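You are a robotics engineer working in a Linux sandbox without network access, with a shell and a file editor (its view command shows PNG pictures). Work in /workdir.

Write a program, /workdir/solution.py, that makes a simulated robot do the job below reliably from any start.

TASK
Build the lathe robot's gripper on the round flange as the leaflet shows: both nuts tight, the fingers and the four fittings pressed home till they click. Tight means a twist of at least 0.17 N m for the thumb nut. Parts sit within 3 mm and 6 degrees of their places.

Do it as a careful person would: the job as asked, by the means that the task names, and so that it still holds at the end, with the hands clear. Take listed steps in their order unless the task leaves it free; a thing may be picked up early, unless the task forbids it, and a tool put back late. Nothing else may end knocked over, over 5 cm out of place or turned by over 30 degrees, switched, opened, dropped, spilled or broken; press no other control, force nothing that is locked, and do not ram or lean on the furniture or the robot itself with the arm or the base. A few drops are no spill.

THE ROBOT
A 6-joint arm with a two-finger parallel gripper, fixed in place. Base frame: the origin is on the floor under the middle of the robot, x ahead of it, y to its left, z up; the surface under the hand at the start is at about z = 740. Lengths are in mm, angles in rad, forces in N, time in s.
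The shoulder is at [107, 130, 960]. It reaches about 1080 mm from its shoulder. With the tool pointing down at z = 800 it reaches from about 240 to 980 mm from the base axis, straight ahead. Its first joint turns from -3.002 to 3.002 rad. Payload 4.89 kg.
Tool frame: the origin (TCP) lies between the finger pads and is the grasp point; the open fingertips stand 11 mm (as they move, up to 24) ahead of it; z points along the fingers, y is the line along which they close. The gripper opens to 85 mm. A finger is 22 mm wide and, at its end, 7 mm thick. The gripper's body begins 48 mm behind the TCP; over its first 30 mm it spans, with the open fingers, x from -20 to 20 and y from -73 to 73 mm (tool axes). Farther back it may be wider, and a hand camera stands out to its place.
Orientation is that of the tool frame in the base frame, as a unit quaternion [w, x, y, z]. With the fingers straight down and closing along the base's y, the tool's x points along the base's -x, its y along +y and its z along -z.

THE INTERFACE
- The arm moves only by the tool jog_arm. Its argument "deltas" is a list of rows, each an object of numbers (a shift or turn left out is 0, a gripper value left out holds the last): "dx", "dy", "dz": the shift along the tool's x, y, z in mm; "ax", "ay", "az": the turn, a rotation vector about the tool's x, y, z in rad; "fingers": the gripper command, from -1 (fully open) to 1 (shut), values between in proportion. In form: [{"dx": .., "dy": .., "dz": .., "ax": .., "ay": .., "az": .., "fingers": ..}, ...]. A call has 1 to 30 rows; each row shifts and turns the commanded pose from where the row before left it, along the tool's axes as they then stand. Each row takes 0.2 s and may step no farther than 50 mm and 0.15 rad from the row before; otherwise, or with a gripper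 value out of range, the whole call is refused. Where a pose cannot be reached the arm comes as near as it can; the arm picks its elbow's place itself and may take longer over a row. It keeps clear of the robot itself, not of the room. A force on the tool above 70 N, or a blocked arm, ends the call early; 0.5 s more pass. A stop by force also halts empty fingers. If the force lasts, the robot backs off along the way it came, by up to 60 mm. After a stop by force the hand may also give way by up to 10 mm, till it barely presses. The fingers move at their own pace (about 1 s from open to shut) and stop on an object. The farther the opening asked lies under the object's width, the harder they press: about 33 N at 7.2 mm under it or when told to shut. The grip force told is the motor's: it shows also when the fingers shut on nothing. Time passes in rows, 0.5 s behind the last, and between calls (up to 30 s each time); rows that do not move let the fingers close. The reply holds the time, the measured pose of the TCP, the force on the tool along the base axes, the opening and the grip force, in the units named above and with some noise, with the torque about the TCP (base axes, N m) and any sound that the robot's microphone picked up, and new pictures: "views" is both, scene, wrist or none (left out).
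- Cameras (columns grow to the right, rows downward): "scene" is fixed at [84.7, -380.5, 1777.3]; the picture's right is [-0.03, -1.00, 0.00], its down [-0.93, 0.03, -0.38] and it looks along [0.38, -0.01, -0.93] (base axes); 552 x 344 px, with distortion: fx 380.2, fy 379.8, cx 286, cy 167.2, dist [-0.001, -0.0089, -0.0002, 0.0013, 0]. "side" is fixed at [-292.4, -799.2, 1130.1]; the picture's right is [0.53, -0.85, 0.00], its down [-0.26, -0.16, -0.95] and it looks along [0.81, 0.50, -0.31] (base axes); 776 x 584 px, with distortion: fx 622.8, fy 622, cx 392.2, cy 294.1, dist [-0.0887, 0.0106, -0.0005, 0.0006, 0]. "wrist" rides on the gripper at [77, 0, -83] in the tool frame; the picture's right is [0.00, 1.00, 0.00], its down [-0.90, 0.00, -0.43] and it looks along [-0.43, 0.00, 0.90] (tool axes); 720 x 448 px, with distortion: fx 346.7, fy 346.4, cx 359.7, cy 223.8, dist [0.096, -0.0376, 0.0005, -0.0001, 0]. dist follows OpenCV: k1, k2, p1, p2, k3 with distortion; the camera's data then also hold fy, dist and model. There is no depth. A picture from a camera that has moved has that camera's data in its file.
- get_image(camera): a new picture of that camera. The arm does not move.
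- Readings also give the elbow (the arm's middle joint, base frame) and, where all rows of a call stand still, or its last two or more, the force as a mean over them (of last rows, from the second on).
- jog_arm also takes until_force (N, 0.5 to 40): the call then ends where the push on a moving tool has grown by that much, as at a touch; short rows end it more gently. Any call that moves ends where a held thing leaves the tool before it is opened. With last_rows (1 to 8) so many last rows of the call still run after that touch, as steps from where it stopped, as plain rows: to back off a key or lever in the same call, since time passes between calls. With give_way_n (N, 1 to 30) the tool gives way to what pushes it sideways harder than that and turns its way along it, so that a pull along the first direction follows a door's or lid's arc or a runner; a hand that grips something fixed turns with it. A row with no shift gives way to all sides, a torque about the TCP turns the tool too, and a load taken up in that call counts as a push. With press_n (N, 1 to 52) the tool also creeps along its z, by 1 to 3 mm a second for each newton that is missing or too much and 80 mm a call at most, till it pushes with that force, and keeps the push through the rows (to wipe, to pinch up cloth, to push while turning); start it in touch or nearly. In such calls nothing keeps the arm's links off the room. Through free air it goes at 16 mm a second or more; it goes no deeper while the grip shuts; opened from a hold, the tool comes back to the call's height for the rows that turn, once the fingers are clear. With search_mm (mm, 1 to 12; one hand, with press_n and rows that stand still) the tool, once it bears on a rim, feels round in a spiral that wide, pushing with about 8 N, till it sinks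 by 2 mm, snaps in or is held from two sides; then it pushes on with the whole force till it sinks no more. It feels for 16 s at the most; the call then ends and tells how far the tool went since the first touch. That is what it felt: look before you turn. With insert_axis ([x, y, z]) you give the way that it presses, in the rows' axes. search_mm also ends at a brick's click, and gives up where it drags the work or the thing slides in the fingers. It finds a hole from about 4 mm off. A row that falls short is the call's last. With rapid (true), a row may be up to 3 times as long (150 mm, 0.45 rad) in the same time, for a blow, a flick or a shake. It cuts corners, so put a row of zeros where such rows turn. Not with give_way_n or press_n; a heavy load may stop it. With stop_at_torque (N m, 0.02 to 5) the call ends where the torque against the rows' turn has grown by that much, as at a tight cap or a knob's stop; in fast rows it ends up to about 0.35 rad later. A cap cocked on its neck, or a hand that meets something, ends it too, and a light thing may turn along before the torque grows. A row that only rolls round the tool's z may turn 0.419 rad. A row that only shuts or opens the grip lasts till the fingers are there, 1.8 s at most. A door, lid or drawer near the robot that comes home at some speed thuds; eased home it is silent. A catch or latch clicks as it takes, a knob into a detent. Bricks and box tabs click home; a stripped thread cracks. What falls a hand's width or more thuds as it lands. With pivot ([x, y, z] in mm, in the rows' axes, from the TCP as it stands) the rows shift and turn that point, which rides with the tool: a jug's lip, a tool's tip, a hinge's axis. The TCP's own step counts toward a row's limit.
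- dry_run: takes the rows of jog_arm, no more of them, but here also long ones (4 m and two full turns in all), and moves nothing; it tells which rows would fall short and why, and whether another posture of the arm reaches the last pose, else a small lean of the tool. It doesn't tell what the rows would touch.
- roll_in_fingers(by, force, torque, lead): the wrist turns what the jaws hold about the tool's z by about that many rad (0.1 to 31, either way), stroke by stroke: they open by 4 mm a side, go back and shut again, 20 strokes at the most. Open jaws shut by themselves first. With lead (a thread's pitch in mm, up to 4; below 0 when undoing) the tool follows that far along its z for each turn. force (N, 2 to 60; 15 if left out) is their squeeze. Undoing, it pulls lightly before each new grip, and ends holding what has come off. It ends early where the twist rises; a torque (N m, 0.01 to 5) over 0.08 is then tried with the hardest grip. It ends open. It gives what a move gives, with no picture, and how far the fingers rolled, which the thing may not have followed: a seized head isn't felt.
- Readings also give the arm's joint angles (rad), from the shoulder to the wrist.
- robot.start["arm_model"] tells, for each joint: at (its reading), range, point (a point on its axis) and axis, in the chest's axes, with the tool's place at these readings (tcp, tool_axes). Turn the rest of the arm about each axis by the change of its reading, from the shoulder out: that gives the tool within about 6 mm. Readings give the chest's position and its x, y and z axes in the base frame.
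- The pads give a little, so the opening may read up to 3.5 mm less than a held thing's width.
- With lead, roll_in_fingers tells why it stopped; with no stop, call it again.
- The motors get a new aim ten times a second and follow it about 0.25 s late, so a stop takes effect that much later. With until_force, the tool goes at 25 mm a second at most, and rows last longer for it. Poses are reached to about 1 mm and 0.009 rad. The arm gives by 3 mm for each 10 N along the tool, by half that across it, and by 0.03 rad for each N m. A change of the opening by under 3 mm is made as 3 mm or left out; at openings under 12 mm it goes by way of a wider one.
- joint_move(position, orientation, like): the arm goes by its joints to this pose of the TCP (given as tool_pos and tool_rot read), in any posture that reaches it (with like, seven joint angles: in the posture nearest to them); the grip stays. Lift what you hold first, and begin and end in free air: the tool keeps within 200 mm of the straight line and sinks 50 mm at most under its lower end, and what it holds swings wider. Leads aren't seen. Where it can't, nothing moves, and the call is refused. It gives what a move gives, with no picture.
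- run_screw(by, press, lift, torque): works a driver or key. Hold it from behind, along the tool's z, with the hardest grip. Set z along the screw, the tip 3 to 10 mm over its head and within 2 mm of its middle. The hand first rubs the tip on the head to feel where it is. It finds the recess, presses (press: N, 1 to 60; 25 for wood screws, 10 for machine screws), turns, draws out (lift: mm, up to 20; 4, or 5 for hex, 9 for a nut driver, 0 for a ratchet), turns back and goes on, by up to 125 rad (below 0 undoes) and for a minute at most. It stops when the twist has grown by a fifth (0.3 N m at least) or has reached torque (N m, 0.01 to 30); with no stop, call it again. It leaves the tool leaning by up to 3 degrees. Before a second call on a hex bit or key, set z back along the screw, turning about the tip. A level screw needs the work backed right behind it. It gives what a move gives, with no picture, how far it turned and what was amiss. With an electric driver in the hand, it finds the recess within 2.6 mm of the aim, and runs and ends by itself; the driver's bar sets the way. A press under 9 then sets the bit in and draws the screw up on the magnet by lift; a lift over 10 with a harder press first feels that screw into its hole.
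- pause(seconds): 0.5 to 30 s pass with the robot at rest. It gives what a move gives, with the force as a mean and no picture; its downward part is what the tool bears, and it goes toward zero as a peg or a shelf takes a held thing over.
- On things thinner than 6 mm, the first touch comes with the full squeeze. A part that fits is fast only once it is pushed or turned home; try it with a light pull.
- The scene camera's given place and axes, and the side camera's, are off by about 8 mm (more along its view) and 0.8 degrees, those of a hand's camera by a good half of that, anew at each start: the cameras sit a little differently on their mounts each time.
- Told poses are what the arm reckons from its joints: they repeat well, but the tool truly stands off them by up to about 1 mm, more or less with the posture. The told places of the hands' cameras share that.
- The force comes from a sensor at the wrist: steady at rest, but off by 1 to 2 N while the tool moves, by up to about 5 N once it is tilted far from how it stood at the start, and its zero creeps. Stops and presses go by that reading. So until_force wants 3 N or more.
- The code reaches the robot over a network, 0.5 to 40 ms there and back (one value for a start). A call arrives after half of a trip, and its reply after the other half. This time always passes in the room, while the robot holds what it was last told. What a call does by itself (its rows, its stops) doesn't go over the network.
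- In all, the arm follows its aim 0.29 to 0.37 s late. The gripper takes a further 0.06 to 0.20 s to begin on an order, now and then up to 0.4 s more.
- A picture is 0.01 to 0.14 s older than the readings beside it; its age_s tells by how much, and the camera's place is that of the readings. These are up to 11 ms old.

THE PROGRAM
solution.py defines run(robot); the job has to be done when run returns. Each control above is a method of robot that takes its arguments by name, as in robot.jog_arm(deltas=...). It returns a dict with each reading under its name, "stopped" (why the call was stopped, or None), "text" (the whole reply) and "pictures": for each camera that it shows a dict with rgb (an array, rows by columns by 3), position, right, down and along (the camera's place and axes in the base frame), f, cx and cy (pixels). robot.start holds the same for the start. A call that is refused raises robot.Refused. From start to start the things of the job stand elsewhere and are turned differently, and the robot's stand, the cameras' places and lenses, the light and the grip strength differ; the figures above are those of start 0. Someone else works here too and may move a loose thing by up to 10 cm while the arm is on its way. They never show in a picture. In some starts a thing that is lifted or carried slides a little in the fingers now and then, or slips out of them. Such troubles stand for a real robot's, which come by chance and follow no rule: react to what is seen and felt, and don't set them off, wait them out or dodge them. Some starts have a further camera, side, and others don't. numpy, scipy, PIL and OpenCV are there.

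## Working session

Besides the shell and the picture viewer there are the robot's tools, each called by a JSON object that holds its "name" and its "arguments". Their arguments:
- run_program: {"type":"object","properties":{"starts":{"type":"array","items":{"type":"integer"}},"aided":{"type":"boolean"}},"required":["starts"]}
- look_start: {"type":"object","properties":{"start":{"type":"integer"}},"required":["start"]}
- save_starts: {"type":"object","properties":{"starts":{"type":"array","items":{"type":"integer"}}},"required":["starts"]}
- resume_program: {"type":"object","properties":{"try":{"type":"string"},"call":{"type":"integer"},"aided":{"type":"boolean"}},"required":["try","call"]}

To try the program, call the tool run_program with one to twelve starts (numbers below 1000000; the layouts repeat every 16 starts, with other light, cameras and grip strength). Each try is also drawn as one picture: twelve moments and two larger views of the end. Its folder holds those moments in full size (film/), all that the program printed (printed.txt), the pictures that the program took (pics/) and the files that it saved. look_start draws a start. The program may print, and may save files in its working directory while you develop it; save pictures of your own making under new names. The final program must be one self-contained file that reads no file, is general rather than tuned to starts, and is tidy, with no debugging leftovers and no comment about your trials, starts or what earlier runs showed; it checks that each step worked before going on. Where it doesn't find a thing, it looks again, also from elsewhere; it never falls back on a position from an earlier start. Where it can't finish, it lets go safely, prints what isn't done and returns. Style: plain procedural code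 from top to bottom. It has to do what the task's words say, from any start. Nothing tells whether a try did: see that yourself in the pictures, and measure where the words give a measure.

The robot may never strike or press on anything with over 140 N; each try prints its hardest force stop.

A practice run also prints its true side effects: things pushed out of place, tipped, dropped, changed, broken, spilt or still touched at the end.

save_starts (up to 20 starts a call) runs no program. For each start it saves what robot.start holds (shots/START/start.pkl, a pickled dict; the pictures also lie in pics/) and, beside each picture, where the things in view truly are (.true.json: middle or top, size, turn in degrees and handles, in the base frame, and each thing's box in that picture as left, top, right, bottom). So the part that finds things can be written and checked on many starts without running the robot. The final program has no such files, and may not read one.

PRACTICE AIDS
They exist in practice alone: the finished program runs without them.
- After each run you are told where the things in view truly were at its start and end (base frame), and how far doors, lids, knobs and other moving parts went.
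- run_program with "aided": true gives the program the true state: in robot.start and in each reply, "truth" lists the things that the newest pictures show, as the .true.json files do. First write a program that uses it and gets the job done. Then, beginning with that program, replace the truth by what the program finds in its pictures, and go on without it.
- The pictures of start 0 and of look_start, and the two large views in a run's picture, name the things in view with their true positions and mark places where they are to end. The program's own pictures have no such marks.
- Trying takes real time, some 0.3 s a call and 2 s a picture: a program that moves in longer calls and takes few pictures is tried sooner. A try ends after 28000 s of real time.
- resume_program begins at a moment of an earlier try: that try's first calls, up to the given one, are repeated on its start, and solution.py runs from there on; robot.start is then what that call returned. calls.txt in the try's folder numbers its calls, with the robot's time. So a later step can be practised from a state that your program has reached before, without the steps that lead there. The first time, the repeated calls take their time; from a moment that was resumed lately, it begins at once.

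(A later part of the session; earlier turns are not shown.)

{"name": "run_program", "arguments": {"starts": [0,1,2,3,4,5,6,7]}}

```text
start 0: the program ran to its end; ended at 39 s after 28 calls; force stops 0; side effects: none; picture: runs/006_start0/film.png
truly, at the start (base frame, mm): coil spring middle [528.0, -80.0, 747.0], turned -7.0 degrees; cylinder housing middle [425.0, -221.0, 755.0], turned -149.0 degrees; piston middle [775.0, -152.0, 758.0], turned -176.0 degrees; jaw guide middle [615.0, -212.0, 752.0], turned 60.0 degrees; brass wedge middle [757.0, -222.0, 748.0], turned 81.0 degrees; cover plate middle [652.0, 4.0, 744.0], turned -56.0 degrees; sliding jaw middle [592.0, -337.0, 761.0], turned 31.0 degrees; grip pad middle [361.0, -371.0, 756.0], turned 38.0 degrees; sliding jaw middle [309.0, -510.0, 761.0], turned -20.0 degrees; grip pad middle [127.0, -534.0, 756.0], turned -129.0 degrees; gripper finger middle [400.0, -697.0, 764.0], turned 105.0 degrees; thumb nut middle [409.0, -419.0, 756.0], turned 38.0 degrees; gripper finger middle [330.0, -695.0, 764.0], turned -152.0 degrees; thumb nut middle [224.0, -561.0, 756.0], turned -13.0 degrees; red air valve middle [407.0, -607.0, 760.0], turned -120.0 degrees; brass nozzle middle [394.0, -560.0, 784.0], turned -135.0 degrees
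truly, at the end (base frame, mm): coil spring middle [528.0, -80.0, 747.0], turned -7.0 degrees; cylinder housing middle [425.0, -221.0, 755.0], turned -149.0 degrees; piston middle [775.0, -152.0, 758.0], turned -176.0 degrees; jaw guide middle [615.0, -212.0, 752.0], turned 60.0 degrees; brass wedge middle [757.0, -222.0, 748.0], turned 81.0 degrees; cover plate middle [652.0, 4.0, 744.0], turned -56.0 degrees; sliding jaw middle [592.0, -337.0, 761.0], turned 31.0 degrees; grip pad middle [361.0, -371.0, 756.0], turned 38.0 degrees; sliding jaw middle [309.0, -510.0, 761.0], turned -20.0 degrees; grip pad middle [127.0, -534.0, 756.0], turned -129.0 degrees; gripper finger middle [400.0, -697.0, 764.0], turned 105.0 degrees; thumb nut middle [409.0, -419.0, 756.0], turned 38.0 degrees; gripper finger middle [330.0, -695.0, 764.0], turned -152.0 degrees; thumb nut middle [224.0, -561.0, 756.0], turned -13.0 degrees; red air valve middle [407.0, -607.0, 760.0], turned -120.0 degrees; brass nozzle middle [394.0, -560.0, 784.0], turned -135.0 degrees

start 1: the program ran to its end; ended at 35 s after 28 calls; force stops 0; side effects: none; picture: runs/006_start1/film.png
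truly, at the start (base frame, mm): coil spring middle [647.0, -321.0, 747.0], turned -129.0 degrees; cylinder housing middle [640.0, -144.0, 755.0], turned 178.0 degrees; piston middle [842.0, -281.0, 758.0], turned 1.0 degrees; jaw guide middle [435.0, -229.0, 752.0], turned 3.0 degrees; brass wedge middle [706.0, -51.0, 748.0], turned 46.0 degrees; cover plate middle [838.0, -180.0, 744.0], turned 41.0 degrees; sliding jaw middle [495.0, -621.0, 761.0], turned 138.0 degrees; grip pad middle [590.0, -493.0, 756.0], turned -171.0 degrees; sliding jaw middle [286.0, -579.0, 761.0], turned 94.0 degrees; grip pad middle [223.0, -380.0, 756.0], turned 126.0 degrees; gripper finger middle [373.0, -400.0, 764.0], turned -66.0 degrees; thumb nut middle [300.0, -700.0, 756.0], turned -137.0 degrees; gripper finger middle [526.0, -713.0, 764.0], turned -43.0 degrees; thumb nut middle [139.0, -544.0, 756.0], turned -39.0 degrees; red air valve middle [436.0, -360.0, 760.0], turned -56.0 degrees; brass nozzle middle [430.0, -596.0, 784.0], turned -135.0 degrees
truly, at the end (base frame, mm): coil spring middle [647.0, -321.0, 747.0], turned -129.0 degrees; cylinder housing middle [640.0, -144.0, 755.0], turned 178.0 degrees; piston middle [842.0, -281.0, 758.0], turned 1.0 degrees; jaw guide middle [435.0, -229.0, 752.0], turned 3.0 degrees; brass wedge middle [706.0, -51.0, 748.0], turned 46.0 degrees; cover plate middle [838.0, -180.0, 744.0], turned 41.0 degrees; sliding jaw middle [495.0, -621.0, 761.0], turned 138.0 degrees; grip pad middle [590.0, -493.0, 756.0], turned -171.0 degrees; sliding jaw middle [286.0, -579.0, 761.0], turned 94.0 degrees; grip pad middle [223.0, -380.0, 756.0], turned 126.0 degrees; gripper finger middle [373.0, -400.0, 764.0], turned -66.0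 degrees; thumb nut middle [300.0, -700.0, 756.0], turned -137.0 degrees; gripper finger middle [526.0, -713.0, 764.0], turned -43.0 degrees; thumb nut middle [139.0, -544.0, 756.0], turned -39.0 degrees; red air valve middle [436.0, -360.0, 760.0], turned -56.0 degrees; brass nozzle middle [430.0, -596.0, 784.0], turned -135.0 degrees

start 2: the program ran to its end; ended at 35 s after 28 calls; force stops 0; side effects: none; picture: runs/006_start2/film.png
truly, at the start (base frame, mm): coil spring middle [960.0, -294.0, 747.0], turned -51.0 degrees; cylinder housing middle [596.0, -162.0, 755.0], turned 61.0 degrees; piston middle [821.0, -172.0, 758.0], turned 171.0 degrees; jaw guide middle [446.0, -312.0, 752.0], turned -153.0 degrees; brass wedge middle [779.0, -342.0, 748.0], turned 22.0 degrees; cover plate middle [681.0, -294.0, 744.0], turned -129.0 degrees; sliding jaw middle [334.0, -620.0, 761.0], turned 138.0 degrees; grip pad middle [610.0, -752.0, 756.0], turned 5.0 degrees; sliding jaw middle [476.0, -533.0, 761.0], turned -176.0 degrees; grip pad middle [243.0, -572.0, 756.0], turned 78.0 degrees; gripper finger middle [648.0, -505.0, 764.0], turned -7.0 degrees; thumb nut middle [543.0, -529.0, 756.0], turned 168.0 degrees; gripper finger middle [414.0, -433.0, 764.0], turned 131.0 degrees; thumb nut middle [263.0, -699.0, 756.0], turned 30.0 degrees; red air valve middle [542.0, -262.0, 760.0], turned 92.0 degrees; brass nozzle middle [465.0, -631.0, 784.0], turned -135.0 degrees
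truly, at the end (base frame, mm): coil spring middle [960.0, -294.0, 747.0], turned -51.0 degrees; cylinder housing middle [596.0, -162.0, 755.0], turned 61.0 degrees; piston middle [821.0, -172.0, 758.0], turned 171.0 degrees; jaw guide middle [446.0, -312.0, 752.0], turned -153.0 degrees; brass wedge middle [779.0, -342.0, 748.0], turned 22.0 degrees; cover plate middle [681.0, -294.0, 744.0], turned -129.0 degrees; sliding jaw middle [334.0, -620.0, 761.0], turned 138.0 degrees; grip pad middle [610.0, -752.0, 756.0], turned 5.0 degrees; sliding jaw middle [476.0, -533.0, 761.0], turned -176.0 degrees; grip pad middle [243.0, -572.0, 756.0], turned 78.0 degrees; gripper finger middle [648.0, -505.0, 764.0], turned -7.0 degrees; thumb nut middle [543.0, -529.0, 756.0], turned 168.0 degrees; gripper finger middle [414.0, -433.0, 764.0], turned 131.0 degrees; thumb nut middle [263.0, -699.0, 756.0], turned 30.0 degrees; red air valve middle [542.0, -262.0, 760.0], turned 92.0 degrees; brass nozzle middle [465.0, -631.0, 784.0], turned -135.0 degrees

start 3: the program ran to its end; ended at 37 s after 28 calls; force stops 0; side effects: none; picture: runs/006_start3/film.png
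truly, at the start (base frame, mm): coil spring middle [547.0, -152.0, 747.0], turned 147.0 degrees; cylinder housing middle [755.0, 29.0, 755.0], turned 85.0 degrees; piston middle [483.0, -197.0, 758.0], turned 81.0 degrees; jaw guide middle [688.0, -185.0, 752.0], turned -33.0 degrees; brass wedge middle [822.0, -134.0, 748.0], turned 78.0 degrees; cover plate middle [911.0, -237.0, 744.0], turned 126.0 degrees; sliding jaw middle [566.0, -450.0, 761.0], turned -124.0 degrees; grip pad middle [238.0, -601.0, 756.0], turned -44.0 degrees; sliding jaw middle [169.0, -531.0, 761.0], turned -41.0 degrees; grip pad middle [289.0, -382.0, 756.0], turned 99.0 degrees; gripper finger middle [343.0, -253.0, 764.0], turned 107.0 degrees; thumb nut middle [418.0, -379.0, 756.0], turned 173.0 degrees; gripper finger middle [468.0, -630.0, 764.0], turned -116.0 degrees; thumb nut middle [464.0, -423.0, 756.0], turned -41.0 degrees; red air valve middle [746.0, -388.0, 760.0], turned -104.0 degrees; brass nozzle middle [465.0, -560.0, 784.0], turned -135.0 degrees
truly, at the end (base frame, mm): coil spring middle [547.0, -152.0, 747.0], turned 147.0 degrees; cylinder housing middle [755.0, 29.0, 755.0], turned 85.0 degrees; piston middle [483.0, -197.0, 758.0], turned 81.0 degrees; jaw guide middle [688.0, -185.0, 752.0], turned -33.0 degrees; brass wedge middle [822.0, -134.0, 748.0], turned 78.0 degrees; cover plate middle [911.0, -237.0, 744.0], turned 126.0 degrees; sliding jaw middle [566.0, -450.0, 761.0], turned -124.0 degrees; grip pad middle [238.0, -601.0, 756.0], turned -44.0 degrees; sliding jaw middle [169.0, -531.0, 761.0], turned -41.0 degrees; grip pad middle [289.0, -382.0, 756.0], turned 99.0 degrees; gripper finger middle [343.0, -253.0, 764.0], turned 107.0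 degrees; thumb nut middle [418.0, -379.0, 756.0], turned 173.0 degrees; gripper finger middle [468.0, -630.0, 764.0], turned -116.0 degrees; thumb nut middle [464.0, -423.0, 756.0], turned -41.0 degrees; red air valve middle [746.0, -388.0, 760.0], turned -104.0 degrees; brass nozzle middle [465.0, -560.0, 784.0], turned -135.0 degrees

start 4: the program ran to its end; ended at 42 s after 28 calls; force stops 0; side effects: none; picture: runs/006_start4/film.png
truly, at the start (base frame, mm): coil spring middle [710.0, -285.0, 747.0], turned -114.0 degrees; cylinder housing middle [967.0, -156.0, 755.0], turned -159.0 degrees; piston middle [829.0, -160.0, 758.0], turned 154.0 degrees; jaw guide middle [840.0, -347.0, 752.0], turned -81.0 degrees; brass wedge middle [894.0, -98.0, 748.0], turned 92.0 degrees; cover plate middle [586.0, -341.0, 744.0], turned 8.0 degrees; sliding jaw middle [533.0, -801.0, 761.0], turned 52.0 degrees; grip pad middle [467.0, -734.0, 756.0], turned -151.0 degrees; sliding jaw middle [364.0, -581.0, 761.0], turned 138.0 degrees; grip pad middle [691.0, -626.0, 756.0], turned -157.0 degrees; gripper finger middle [730.0, -187.0, 764.0], turned -149.0 degrees; thumb nut middle [402.0, -618.0, 756.0], turned 150.0 degrees; gripper finger middle [479.0, -548.0, 764.0], turned 171.0 degrees; thumb nut middle [478.0, -427.0, 756.0], turned -68.0 degrees; red air valve middle [649.0, -800.0, 760.0], turned 60.0 degrees; brass nozzle middle [606.0, -631.0, 784.0], turned -135.0 degrees
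truly, at the end (base frame, mm): coil spring middle [710.0, -285.0, 747.0], turned -114.0 degrees; cylinder housing middle [967.0, -156.0, 755.0], turned -159.0 degrees; piston middle [829.0, -160.0, 758.0], turned 154.0 degrees; jaw guide middle [840.0, -347.0, 752.0], turned -81.0 degrees; brass wedge middle [894.0, -98.0, 748.0], turned 92.0 degrees; cover plate middle [586.0, -341.0, 744.0], turned 8.0 degrees; sliding jaw middle [533.0, -801.0, 761.0], turned 52.0 degrees; grip pad middle [467.0, -734.0, 756.0], turned -151.0 degrees; sliding jaw middle [364.0, -581.0, 761.0], turned 138.0 degrees; grip pad middle [691.0, -626.0, 756.0], turned -157.0 degrees; gripper finger middle [730.0, -187.0, 764.0], turned -149.0 degrees; thumb nut middle [402.0, -618.0, 756.0], turned 150.0 degrees; gripper finger middle [479.0, -548.0, 764.0], turned 171.0 degrees; thumb nut middle [478.0, -427.0, 756.0], turned -68.0 degrees; red air valve middle [649.0, -800.0, 760.0], turned 60.0 degrees; brass nozzle middle [606.0, -631.0, 784.0], turned -135.0 degrees

start 5: the program ran to its end; ended at 36 s after 28 calls; force stops 0; side effects: none; picture: runs/006_start5/film.png
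truly, at the start (base frame, mm): coil spring middle [776.0, -172.0, 747.0], turned -41.0 degrees; cylinder housing middle [497.0, -182.0, 755.0], turned -178.0 degrees; piston middle [813.0, -109.0, 758.0], turned 99.0 degrees; jaw guide middle [606.0, 10.0, 752.0], turned -49.0 degrees; brass wedge middle [683.0, -117.0, 748.0], turned 63.0 degrees; cover plate middle [645.0, -289.0, 744.0], turned 86.0 degrees; sliding jaw middle [273.0, -370.0, 761.0], turned -150.0 degrees; grip pad middle [386.0, -351.0, 756.0], turned 118.0 degrees; sliding jaw middle [151.0, -587.0, 761.0], turned -70.0 degrees; grip pad middle [345.0, -408.0, 756.0], turned 80.0 degrees; gripper finger middle [566.0, -433.0, 764.0], turned 47.0 degrees; thumb nut middle [405.0, -478.0, 756.0], turned 56.0 degrees; gripper finger middle [295.0, -427.0, 764.0], turned 65.0 degrees; thumb nut middle [239.0, -573.0, 756.0], turned -82.0 degrees; red air valve middle [612.0, -400.0, 760.0], turned 95.0 degrees; brass nozzle middle [394.0, -560.0, 784.0], turned -135.0 degrees
truly, at the end (base frame, mm): coil spring middle [776.0, -172.0, 747.0], turned -41.0 degrees; cylinder housing middle [497.0, -182.0, 755.0], turned -178.0 degrees; piston middle [813.0, -109.0, 758.0], turned 99.0 degrees; jaw guide middle [606.0, 10.0, 752.0], turned -49.0 degrees; brass wedge middle [683.0, -117.0, 748.0], turned 63.0 degrees; cover plate middle [645.0, -289.0, 744.0], turned 86.0 degrees; sliding jaw middle [273.0, -370.0, 761.0], turned -150.0 degrees; grip pad middle [386.0, -351.0, 756.0], turned 118.0 degrees; sliding jaw middle [151.0, -587.0, 761.0], turned -70.0 degrees; grip pad middle [345.0, -408.0, 756.0], turned 80.0 degrees; gripper finger middle [566.0, -433.0, 764.0], turned 47.0 degrees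; thumb nut middle [405.0, -478.0, 756.0], turned 56.0 degrees; gripper finger middle [295.0, -427.0, 764.0], turned 65.0 degrees; thumb nut middle [239.0, -573.0, 756.0], turned -82.0 degrees; red air valve middle [612.0, -400.0, 760.0], turned 95.0 degrees; brass nozzle middle [394.0, -560.0, 784.0], turned -135.0 degrees

start 6: the program ran to its end; ended at 38 s after 28 calls; force stops 0; side effects: none; picture: runs/006_start6/film.png
truly, at the start (base frame, mm): coil spring middle [705.0, -401.0, 747.0], turned 67.0 degrees; cylinder housing middle [734.0, -260.0, 755.0], turned 9.0 degrees; piston middle [1025.0, -276.0, 758.0], turned -56.0 degrees; jaw guide middle [945.0, -111.0, 752.0], turned 130.0 degrees; brass wedge middle [846.0, -111.0, 748.0], turned 26.0 degrees; cover plate middle [868.0, -385.0, 744.0], turned 170.0 degrees; sliding jaw middle [536.0, -722.0, 761.0], turned 13.0 degrees; grip pad middle [471.0, -615.0, 756.0], turned -65.0 degrees; sliding jaw middle [607.0, -609.0, 761.0], turned -108.0 degrees; grip pad middle [564.0, -561.0, 756.0], turned -74.0 degrees; gripper finger middle [452.0, -331.0, 764.0], turned -29.0 degrees; thumb nut middle [585.0, -655.0, 756.0], turned -78.0 degrees; gripper finger middle [754.0, -487.0, 764.0], turned -40.0 degrees; thumb nut middle [444.0, -491.0, 756.0], turned -141.0 degrees; red air valve middle [642.0, -320.0, 760.0], turned -177.0 degrees; brass nozzle middle [501.0, -666.0, 784.0], turned -135.0 degrees
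truly, at the end (base frame, mm): coil spring middle [705.0, -401.0, 747.0], turned 67.0 degrees; cylinder housing middle [734.0, -260.0, 755.0], turned 9.0 degrees; piston middle [1025.0, -276.0, 758.0], turned -56.0 degrees; jaw guide middle [945.0, -111.0, 752.0], turned 130.0 degrees; brass wedge middle [846.0, -111.0, 748.0], turned 26.0 degrees; cover plate middle [868.0, -385.0, 744.0], turned 170.0 degrees; sliding jaw middle [536.0, -722.0, 761.0], turned 13.0 degrees; grip pad middle [471.0, -615.0, 756.0], turned -65.0 degrees; sliding jaw middle [607.0, -609.0, 761.0], turned -108.0 degrees; grip pad middle [564.0, -561.0, 756.0], turned -74.0 degrees; gripper finger middle [452.0, -331.0, 764.0], turned -29.0 degrees; thumb nut middle [585.0, -655.0, 756.0], turned -78.0 degrees; gripper finger middle [754.0, -487.0, 764.0], turned -40.0 degrees; thumb nut middle [444.0, -491.0, 756.0], turned -141.0 degrees; red air valve middle [642.0, -320.0, 760.0], turned -177.0 degrees; brass nozzle middle [501.0, -666.0, 784.0], turned -135.0 degrees

start 7: the program ran to its end; ended at 40 s after 28 calls; force stops 0; side effects: none; picture: runs/006_start7/film.png
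truly, at the start (base frame, mm): coil spring middle [706.0, -270.0, 747.0], turned 41.0 degrees; cylinder housing middle [1024.0, -275.0, 755.0], turned 87.0 degrees; piston middle [668.0, -210.0, 758.0], turned 132.0 degrees; jaw guide middle [812.0, 62.0, 752.0], turned 94.0 degrees; brass wedge middle [909.0, -81.0, 748.0], turned 87.0 degrees; cover plate middle [726.0, -83.0, 744.0], turned 17.0 degrees; sliding jaw middle [479.0, -375.0, 761.0], turned -73.0 degrees; grip pad middle [625.0, -501.0, 756.0], turned 99.0 degrees; sliding jaw middle [438.0, -328.0, 761.0], turned -119.0 degrees; grip pad middle [372.0, -358.0, 756.0], turned -107.0 degrees; gripper finger middle [494.0, -148.0, 764.0], turned -126.0 degrees; thumb nut middle [540.0, -647.0, 756.0], turned -167.0 degrees; gripper finger middle [313.0, -626.0, 764.0], turned 101.0 degrees; thumb nut middle [309.0, -370.0, 756.0], turned 30.0 degrees; red air valve middle [593.0, -465.0, 760.0], turned 98.0 degrees; brass nozzle middle [500.0, -525.0, 784.0], turned -135.0 degrees
truly, at the end (base frame, mm): coil spring middle [706.0, -270.0, 747.0], turned 41.0 degrees; cylinder housing middle [1024.0, -275.0, 755.0], turned 87.0 degrees; piston middle [668.0, -210.0, 758.0], turned 132.0 degrees; jaw guide middle [812.0, 62.0, 752.0], turned 94.0 degrees; brass wedge middle [909.0, -81.0, 748.0], turned 87.0 degrees; cover plate middle [726.0, -83.0, 744.0], turned 17.0 degrees; sliding jaw middle [479.0, -375.0, 761.0], turned -73.0 degrees; grip pad middle [625.0, -501.0, 756.0], turned 99.0 degrees; sliding jaw middle [438.0, -328.0, 761.0], turned -119.0 degrees; grip pad middle [372.0, -358.0, 756.0], turned -107.0 degrees; gripper finger middle [494.0, -148.0, 764.0], turned -126.0 degrees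; thumb nut middle [540.0, -647.0, 756.0], turned -167.0 degrees; gripper finger middle [313.0, -626.0, 764.0], turned 101.0 degrees; thumb nut middle [309.0, -370.0, 756.0], turned 30.0 degrees; red air valve middle [593.0, -465.0, 760.0], turned 98.0 degrees; brass nozzle middle [500.0, -525.0, 784.0], turned -135.0 degrees
```

{"name": "run_program", "arguments": {"starts": [8,9,10,11,12,13,14,15]}}

```text
start 8: the program ran to its end; ended at 40 s after 28 calls; force stops 0; side effects: none; picture: runs/007_start8/film.png
truly, at the start (base frame, mm): coil spring middle [937.0, -191.0, 747.0], turned 32.0 degrees; cylinder housing middle [645.0, -64.0, 755.0], turned -27.0 degrees; piston middle [859.0, -254.0, 758.0], turned -146.0 degrees; jaw guide middle [464.0, -236.0, 752.0], turned 93.0 degrees; brass wedge middle [778.0, -36.0, 748.0], turned 22.0 degrees; cover plate middle [807.0, -170.0, 744.0], turned -136.0 degrees; sliding jaw middle [351.0, -419.0, 761.0], turned 69.0 degrees; grip pad middle [393.0, -689.0, 756.0], turned -118.0 degrees; sliding jaw middle [681.0, -372.0, 761.0], turned -174.0 degrees; grip pad middle [275.0, -476.0, 756.0], turned 162.0 degrees; gripper finger middle [409.0, -437.0, 764.0], turned 42.0 degrees; thumb nut middle [508.0, -625.0, 756.0], turned 29.0 degrees; gripper finger middle [456.0, -470.0, 764.0], turned 89.0 degrees; thumb nut middle [366.0, -622.0, 756.0], turned 42.0 degrees; red air valve middle [731.0, -274.0, 760.0], turned 20.0 degrees; brass nozzle middle [500.0, -525.0, 784.0], turned -135.0 degrees
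truly, at the end (base frame, mm): coil spring middle [937.0, -191.0, 747.0], turned 32.0 degrees; cylinder housing middle [645.0, -64.0, 755.0], turned -27.0 degrees; piston middle [859.0, -254.0, 758.0], turned -146.0 degrees; jaw guide middle [464.0, -236.0, 752.0], turned 93.0 degrees; brass wedge middle [778.0, -36.0, 748.0], turned 22.0 degrees; cover plate middle [807.0, -170.0, 744.0], turned -136.0 degrees; sliding jaw middle [351.0, -419.0, 761.0], turned 69.0 degrees; grip pad middle [393.0, -689.0, 756.0], turned -118.0 degrees; sliding jaw middle [681.0, -372.0, 761.0], turned -174.0 degrees; grip pad middle [275.0, -476.0, 756.0], turned 162.0 degrees; gripper finger middle [409.0, -437.0, 764.0], turned 42.0 degrees; thumb nut middle [508.0, -625.0, 756.0], turned 29.0 degrees; gripper finger middle [456.0, -470.0, 764.0], turned 89.0 degrees; thumb nut middle [366.0, -622.0, 756.0], turned 42.0 degrees; red air valve middle [731.0, -274.0, 760.0], turned 20.0 degrees; brass nozzle middle [500.0, -525.0, 784.0], turned -135.0 degrees
off None [ 0.02594639 -0.31118997 -2.10919318]

start 9: the program ran to its end; ended at 37 s after 28 calls; force stops 0; side effects: none; picture: runs/007_start9/film.png
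truly, at the start (base frame, mm): coil spring middle [526.0, -291.0, 747.0], turned 168.0 degrees; cylinder housing middle [562.0, -108.0, 755.0], turned 131.0 degrees; piston middle [862.0, -308.0, 758.0], turned 120.0 degrees; jaw guide middle [646.0, -305.0, 752.0], turned -165.0 degrees; brass wedge middle [627.0, -16.0, 748.0], turned -21.0 degrees; cover plate middle [729.0, -131.0, 744.0], turned -30.0 degrees; sliding jaw middle [363.0, -251.0, 761.0], turned -108.0 degrees; grip pad middle [248.0, -509.0, 756.0], turned -99.0 degrees; sliding jaw middle [94.0, -686.0, 761.0], turned -166.0 degrees; grip pad middle [306.0, -521.0, 756.0], turned 63.0 degrees; gripper finger middle [236.0, -413.0, 764.0], turned -44.0 degrees; thumb nut middle [333.0, -407.0, 756.0], turned -32.0 degrees; gripper finger middle [171.0, -722.0, 764.0], turned 22.0 degrees; thumb nut middle [192.0, -456.0, 756.0], turned -160.0 degrees; red air valve middle [386.0, -504.0, 760.0], turned -29.0 degrees; brass nozzle middle [359.0, -596.0, 784.0], turned -135.0 degrees
truly, at the end (base frame, mm): coil spring middle [526.0, -291.0, 747.0], turned 168.0 degrees; cylinder housing middle [562.0, -108.0, 755.0], turned 131.0 degrees; piston middle [862.0, -308.0, 758.0], turned 120.0 degrees; jaw guide middle [646.0, -305.0, 752.0], turned -165.0 degrees; brass wedge middle [627.0, -16.0, 748.0], turned -21.0 degrees; cover plate middle [729.0, -131.0, 744.0], turned -30.0 degrees; sliding jaw middle [363.0, -251.0, 761.0], turned -108.0 degrees; grip pad middle [248.0, -509.0, 756.0], turned -99.0 degrees; sliding jaw middle [94.0, -686.0, 761.0], turned -166.0 degrees; grip pad middle [306.0, -521.0, 756.0], turned 63.0 degrees; gripper finger middle [236.0, -413.0, 764.0], turned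 -44.0 degrees; thumb nut middle [333.0, -407.0, 756.0], turned -32.0 degrees; gripper finger middle [171.0, -722.0, 764.0], turned 22.0 degrees; thumb nut middle [192.0, -456.0, 756.0], turned -160.0 degrees; red air valve middle [386.0, -504.0, 760.0], turned -29.0 degrees; brass nozzle middle [359.0, -596.0, 784.0], turned -135.0 degrees

start 10: the program ran to its end; ended at 39 s after 28 calls; force stops 0; side effects: none; picture: runs/007_start10/film.png
truly, at the start (base frame, mm): coil spring middle [686.0, 14.0, 747.0], turned -11.0 degrees; cylinder housing middle [618.0, -120.0, 755.0], turned 54.0 degrees; piston middle [789.0, 62.0, 758.0], turned 93.0 degrees; jaw guide middle [735.0, -198.0, 752.0], turned -151.0 degrees; brass wedge middle [893.0, -174.0, 748.0], turned 115.0 degrees; cover plate middle [824.0, -271.0, 744.0], turned -124.0 degrees; sliding jaw middle [536.0, -592.0, 761.0], turned 157.0 degrees; grip pad middle [435.0, -248.0, 756.0], turned 111.0 degrees; sliding jaw middle [761.0, -354.0, 761.0], turned -160.0 degrees; grip pad middle [607.0, -446.0, 756.0], turned -72.0 degrees; gripper finger middle [683.0, -434.0, 764.0], turned 5.0 degrees; thumb nut middle [274.0, -445.0, 756.0], turned -48.0 degrees; gripper finger middle [421.0, -634.0, 764.0], turned 126.0 degrees; thumb nut middle [558.0, -422.0, 756.0], turned 50.0 degrees; red air valve middle [476.0, -416.0, 760.0], turned -35.0 degrees; brass nozzle middle [500.0, -525.0, 784.0], turned -135.0 degrees
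truly, at the end (base frame, mm): coil spring middle [686.0, 14.0, 747.0], turned -11.0 degrees; cylinder housing middle [618.0, -120.0, 755.0], turned 54.0 degrees; piston middle [789.0, 62.0, 758.0], turned 93.0 degrees; jaw guide middle [735.0, -198.0, 752.0], turned -151.0 degrees; brass wedge middle [893.0, -174.0, 748.0], turned 115.0 degrees; cover plate middle [824.0, -271.0, 744.0], turned -124.0 degrees; sliding jaw middle [536.0, -592.0, 761.0], turned 157.0 degrees; grip pad middle [435.0, -248.0, 756.0], turned 111.0 degrees; sliding jaw middle [761.0, -354.0, 761.0], turned -160.0 degrees; grip pad middle [607.0, -446.0, 756.0], turned -72.0 degrees; gripper finger middle [683.0, -434.0, 764.0], turned 5.0 degrees; thumb nut middle [274.0, -445.0, 756.0], turned -48.0 degrees; gripper finger middle [421.0, -634.0, 764.0], turned 126.0 degrees; thumb nut middle [558.0, -422.0, 756.0], turned 50.0 degrees; red air valve middle [476.0, -416.0, 760.0], turned -35.0 degrees; brass nozzle middle [500.0, -525.0, 784.0], turned -135.0 degrees

start 11: the program ran to its end; ended at 37 s after 28 calls; force stops 0; side effects: none; picture: runs/007_start11/film.png
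truly, at the start (base frame, mm): coil spring middle [707.0, -16.0, 747.0], turned 139.0 degrees; cylinder housing middle [587.0, -116.0, 755.0], turned 153.0 degrees; piston middle [811.0, -41.0, 758.0], turned -74.0 degrees; jaw guide middle [773.0, -237.0, 752.0], turned 6.0 degrees; brass wedge middle [470.0, -282.0, 748.0], turned -14.0 degrees; cover plate middle [958.0, -87.0, 744.0], turned 118.0 degrees; sliding jaw middle [331.0, -553.0, 761.0], turned -94.0 degrees; grip pad middle [367.0, -372.0, 756.0], turned 19.0 degrees; sliding jaw middle [235.0, -445.0, 761.0], turned -18.0 degrees; grip pad middle [211.0, -577.0, 756.0], turned -146.0 degrees; gripper finger middle [504.0, -452.0, 764.0], turned 137.0 degrees; thumb nut middle [554.0, -442.0, 756.0], turned -136.0 degrees; gripper finger middle [407.0, -539.0, 764.0], turned 171.0 degrees; thumb nut middle [617.0, -431.0, 756.0], turned -21.0 degrees; red air valve middle [534.0, -233.0, 760.0], turned -175.0 degrees; brass nozzle middle [465.0, -560.0, 784.0], turned -135.0 degrees
truly, at the end (base frame, mm): coil spring middle [707.0, -16.0, 747.0], turned 139.0 degrees; cylinder housing middle [587.0, -116.0, 755.0], turned 153.0 degrees; piston middle [811.0, -41.0, 758.0], turned -74.0 degrees; jaw guide middle [773.0, -237.0, 752.0], turned 6.0 degrees; brass wedge middle [470.0, -282.0, 748.0], turned -14.0 degrees; cover plate middle [958.0, -87.0, 744.0], turned 118.0 degrees; sliding jaw middle [331.0, -553.0, 761.0], turned -94.0 degrees; grip pad middle [367.0, -372.0, 756.0], turned 19.0 degrees; sliding jaw middle [235.0, -445.0, 761.0], turned -18.0 degrees; grip pad middle [211.0, -577.0, 756.0], turned -146.0 degrees; gripper finger middle [504.0, -452.0, 764.0], turned 137.0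 degrees; thumb nut middle [554.0, -442.0, 756.0], turned -136.0 degrees; gripper finger middle [407.0, -539.0, 764.0], turned 171.0 degrees; thumb nut middle [617.0, -431.0, 756.0], turned -21.0 degrees; red air valve middle [534.0, -233.0, 760.0], turned -175.0 degrees; brass nozzle middle [465.0, -560.0, 784.0], turned -135.0 degrees

start 12: the program ran to its end; ended at 36 s after 28 calls; force stops 0; side effects: none; picture: runs/007_start12/film.png
truly, at the start (base frame, mm): coil spring middle [920.0, -428.0, 747.0], turned -122.0 degrees; cylinder housing middle [591.0, -229.0, 755.0], turned 91.0 degrees; piston middle [877.0, -170.0, 758.0], turned -110.0 degrees; jaw guide middle [780.0, -276.0, 752.0], turned -109.0 degrees; brass wedge middle [912.0, -278.0, 748.0], turned -56.0 degrees; cover plate middle [848.0, -393.0, 744.0], turned -146.0 degrees; sliding jaw middle [347.0, -442.0, 761.0], turned 70.0 degrees; grip pad middle [737.0, -541.0, 756.0], turned 129.0 degrees; sliding jaw middle [424.0, -458.0, 761.0], turned 99.0 degrees; grip pad middle [459.0, -418.0, 756.0], turned -35.0 degrees; gripper finger middle [344.0, -711.0, 764.0], turned -74.0 degrees; thumb nut middle [541.0, -321.0, 756.0], turned 140.0 degrees; gripper finger middle [617.0, -663.0, 764.0], turned -57.0 degrees; thumb nut middle [540.0, -742.0, 756.0], turned -8.0 degrees; red air valve middle [292.0, -505.0, 760.0], turned -107.0 degrees; brass nozzle middle [536.0, -631.0, 784.0], turned -135.0 degrees
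truly, at the end (base frame, mm): coil spring middle [920.0, -428.0, 747.0], turned -122.0 degrees; cylinder housing middle [591.0, -229.0, 755.0], turned 91.0 degrees; piston middle [877.0, -170.0, 758.0], turned -110.0 degrees; jaw guide middle [780.0, -276.0, 752.0], turned -109.0 degrees; brass wedge middle [912.0, -278.0, 748.0], turned -56.0 degrees; cover plate middle [848.0, -393.0, 744.0], turned -146.0 degrees; sliding jaw middle [347.0, -442.0, 761.0], turned 70.0 degrees; grip pad middle [737.0, -541.0, 756.0], turned 129.0 degrees; sliding jaw middle [424.0, -458.0, 761.0], turned 99.0 degrees; grip pad middle [459.0, -418.0, 756.0], turned -35.0 degrees; gripper finger middle [344.0, -711.0, 764.0], turned -74.0 degrees; thumb nut middle [541.0, -321.0, 756.0], turned 140.0 degrees; gripper finger middle [617.0, -663.0, 764.0], turned -57.0 degrees; thumb nut middle [540.0, -742.0, 756.0], turned -8.0 degrees; red air valve middle [292.0, -505.0, 760.0], turned -107.0 degrees; brass nozzle middle [536.0, -631.0, 784.0], turned -135.0 degrees

start 13: the program ran to its end; ended at 36 s after 28 calls; force stops 0; side effects: none; picture: runs/007_start13/film.png
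truly, at the start (base frame, mm): coil spring middle [859.0, -125.0, 747.0], turned 84.0 degrees; cylinder housing middle [598.0, -136.0, 755.0], turned -167.0 degrees; piston middle [533.0, -263.0, 758.0], turned -95.0 degrees; jaw guide middle [677.0, -420.0, 752.0], turned -136.0 degrees; brass wedge middle [757.0, 7.0, 748.0], turned 40.0 degrees; cover plate middle [804.0, -221.0, 744.0], turned -35.0 degrees; sliding jaw middle [410.0, -428.0, 761.0], turned 141.0 degrees; grip pad middle [261.0, -540.0, 756.0], turned 44.0 degrees; sliding jaw middle [498.0, -662.0, 761.0], turned 179.0 degrees; grip pad middle [362.0, -329.0, 756.0], turned 154.0 degrees; gripper finger middle [252.0, -476.0, 764.0], turned -172.0 degrees; thumb nut middle [408.0, -541.0, 756.0], turned 125.0 degrees; gripper finger middle [436.0, -204.0, 764.0], turned -177.0 degrees; thumb nut middle [301.0, -445.0, 756.0], turned -99.0 degrees; red air valve middle [209.0, -507.0, 760.0], turned -122.0 degrees; brass nozzle middle [465.0, -560.0, 784.0], turned -135.0 degrees
truly, at the end (base frame, mm): coil spring middle [859.0, -125.0, 747.0], turned 84.0 degrees; cylinder housing middle [598.0, -136.0, 755.0], turned -167.0 degrees; piston middle [533.0, -263.0, 758.0], turned -95.0 degrees; jaw guide middle [677.0, -420.0, 752.0], turned -136.0 degrees; brass wedge middle [757.0, 7.0, 748.0], turned 40.0 degrees; cover plate middle [804.0, -221.0, 744.0], turned -35.0 degrees; sliding jaw middle [410.0, -428.0, 761.0], turned 141.0 degrees; grip pad middle [261.0, -540.0, 756.0], turned 44.0 degrees; sliding jaw middle [498.0, -662.0, 761.0], turned 179.0 degrees; grip pad middle [362.0, -329.0, 756.0], turned 154.0 degrees; gripper finger middle [252.0, -476.0, 764.0], turned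 -172.0 degrees; thumb nut middle [408.0, -541.0, 756.0], turned 125.0 degrees; gripper finger middle [436.0, -204.0, 764.0], turned -177.0 degrees; thumb nut middle [301.0, -445.0, 756.0], turned -99.0 degrees; red air valve middle [209.0, -507.0, 760.0], turned -122.0 degrees; brass nozzle middle [465.0, -560.0, 784.0], turned -135.0 degrees

start 14: the program ran to its end; ended at 38 s after 28 calls; force stops 0; side effects: none; picture: runs/007_start14/film.png
truly, at the start (base frame, mm): coil spring middle [731.0, 5.0, 747.0], turned 180.0 degrees; cylinder housing middle [457.0, -238.0, 755.0], turned -168.0 degrees; piston middle [552.0, -166.0, 758.0], turned 118.0 degrees; jaw guide middle [663.0, -142.0, 752.0], turned -67.0 degrees; brass wedge middle [797.0, -308.0, 748.0], turned -59.0 degrees; cover plate middle [904.0, -303.0, 744.0], turned 140.0 degrees; sliding jaw middle [523.0, -113.0, 761.0], turned -116.0 degrees; grip pad middle [363.0, -385.0, 756.0], turned -75.0 degrees; sliding jaw middle [463.0, -425.0, 761.0], turned -35.0 degrees; grip pad middle [196.0, -413.0, 756.0], turned -48.0 degrees; gripper finger middle [308.0, -539.0, 764.0], turned -46.0 degrees; thumb nut middle [161.0, -445.0, 756.0], turned -170.0 degrees; gripper finger middle [253.0, -461.0, 764.0], turned -171.0 degrees; thumb nut middle [476.0, -722.0, 756.0], turned -128.0 degrees; red air valve middle [737.0, -297.0, 760.0], turned 83.0 degrees; brass nozzle middle [465.0, -560.0, 784.0], turned -135.0 degrees
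truly, at the end (base frame, mm): coil spring middle [731.0, 5.0, 747.0], turned 180.0 degrees; cylinder housing middle [457.0, -238.0, 755.0], turned -168.0 degrees; piston middle [552.0, -166.0, 758.0], turned 118.0 degrees; jaw guide middle [663.0, -142.0, 752.0], turned -67.0 degrees; brass wedge middle [797.0, -308.0, 748.0], turned -59.0 degrees; cover plate middle [904.0, -303.0, 744.0], turned 140.0 degrees; sliding jaw middle [523.0, -113.0, 761.0], turned -116.0 degrees; grip pad middle [363.0, -385.0, 756.0], turned -75.0 degrees; sliding jaw middle [463.0, -425.0, 761.0], turned -35.0 degrees; grip pad middle [196.0, -413.0, 756.0], turned -48.0 degrees; gripper finger middle [308.0, -539.0, 764.0], turned -46.0 degrees; thumb nut middle [161.0, -445.0, 756.0], turned -170.0 degrees; gripper finger middle [253.0, -461.0, 764.0], turned -171.0 degrees; thumb nut middle [476.0, -722.0, 756.0], turned -128.0 degrees; red air valve middle [737.0, -297.0, 760.0], turned 83.0 degrees; brass nozzle middle [465.0, -560.0, 784.0], turned -135.0 degrees

start 15: the program ran to its end; ended at 35 s after 28 calls; force stops 0; side effects: none; picture: runs/007_start15/film.png
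truly, at the start (base frame, mm): coil spring middle [951.0, -253.0, 747.0], turned 57.0 degrees; cylinder housing middle [532.0, -269.0, 755.0], turned -38.0 degrees; piston middle [692.0, -107.0, 758.0], turned 162.0 degrees; jaw guide middle [667.0, -234.0, 752.0], turned -109.0 degrees; brass wedge middle [803.0, -360.0, 748.0], turned 15.0 degrees; cover plate middle [718.0, -439.0, 744.0], turned 49.0 degrees; sliding jaw middle [485.0, -347.0, 761.0], turned -7.0 degrees; grip pad middle [587.0, -600.0, 756.0], turned -135.0 degrees; sliding jaw middle [520.0, -816.0, 761.0], turned 109.0 degrees; grip pad middle [258.0, -580.0, 756.0], turned -110.0 degrees; gripper finger middle [432.0, -549.0, 764.0], turned 28.0 degrees; thumb nut middle [493.0, -585.0, 756.0], turned 86.0 degrees; gripper finger middle [484.0, -437.0, 764.0], turned -39.0 degrees; thumb nut middle [610.0, -552.0, 756.0], turned -7.0 degrees; red air valve middle [302.0, -489.0, 760.0], turned 148.0 degrees; brass nozzle middle [501.0, -666.0, 784.0], turned -135.0 degrees
truly, at the end (base frame, mm): coil spring middle [951.0, -253.0, 747.0], turned 57.0 degrees; cylinder housing middle [532.0, -269.0, 755.0], turned -38.0 degrees; piston middle [692.0, -107.0, 758.0], turned 162.0 degrees; jaw guide middle [667.0, -234.0, 752.0], turned -109.0 degrees; brass wedge middle [803.0, -360.0, 748.0], turned 15.0 degrees; cover plate middle [718.0, -439.0, 744.0], turned 49.0 degrees; sliding jaw middle [485.0, -347.0, 761.0], turned -7.0 degrees; grip pad middle [587.0, -600.0, 756.0], turned -135.0 degrees; sliding jaw middle [520.0, -816.0, 761.0], turned 109.0 degrees; grip pad middle [258.0, -580.0, 756.0], turned -110.0 degrees; gripper finger middle [432.0, -549.0, 764.0], turned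 28.0 degrees; thumb nut middle [493.0, -585.0, 756.0], turned 86.0 degrees; gripper finger middle [484.0, -437.0, 764.0], turned -39.0 degrees; thumb nut middle [610.0, -552.0, 756.0], turned -7.0 degrees; red air valve middle [302.0, -489.0, 760.0], turned 148.0 degrees; brass nozzle middle [501.0, -666.0, 784.0], turned -135.0 degrees
```

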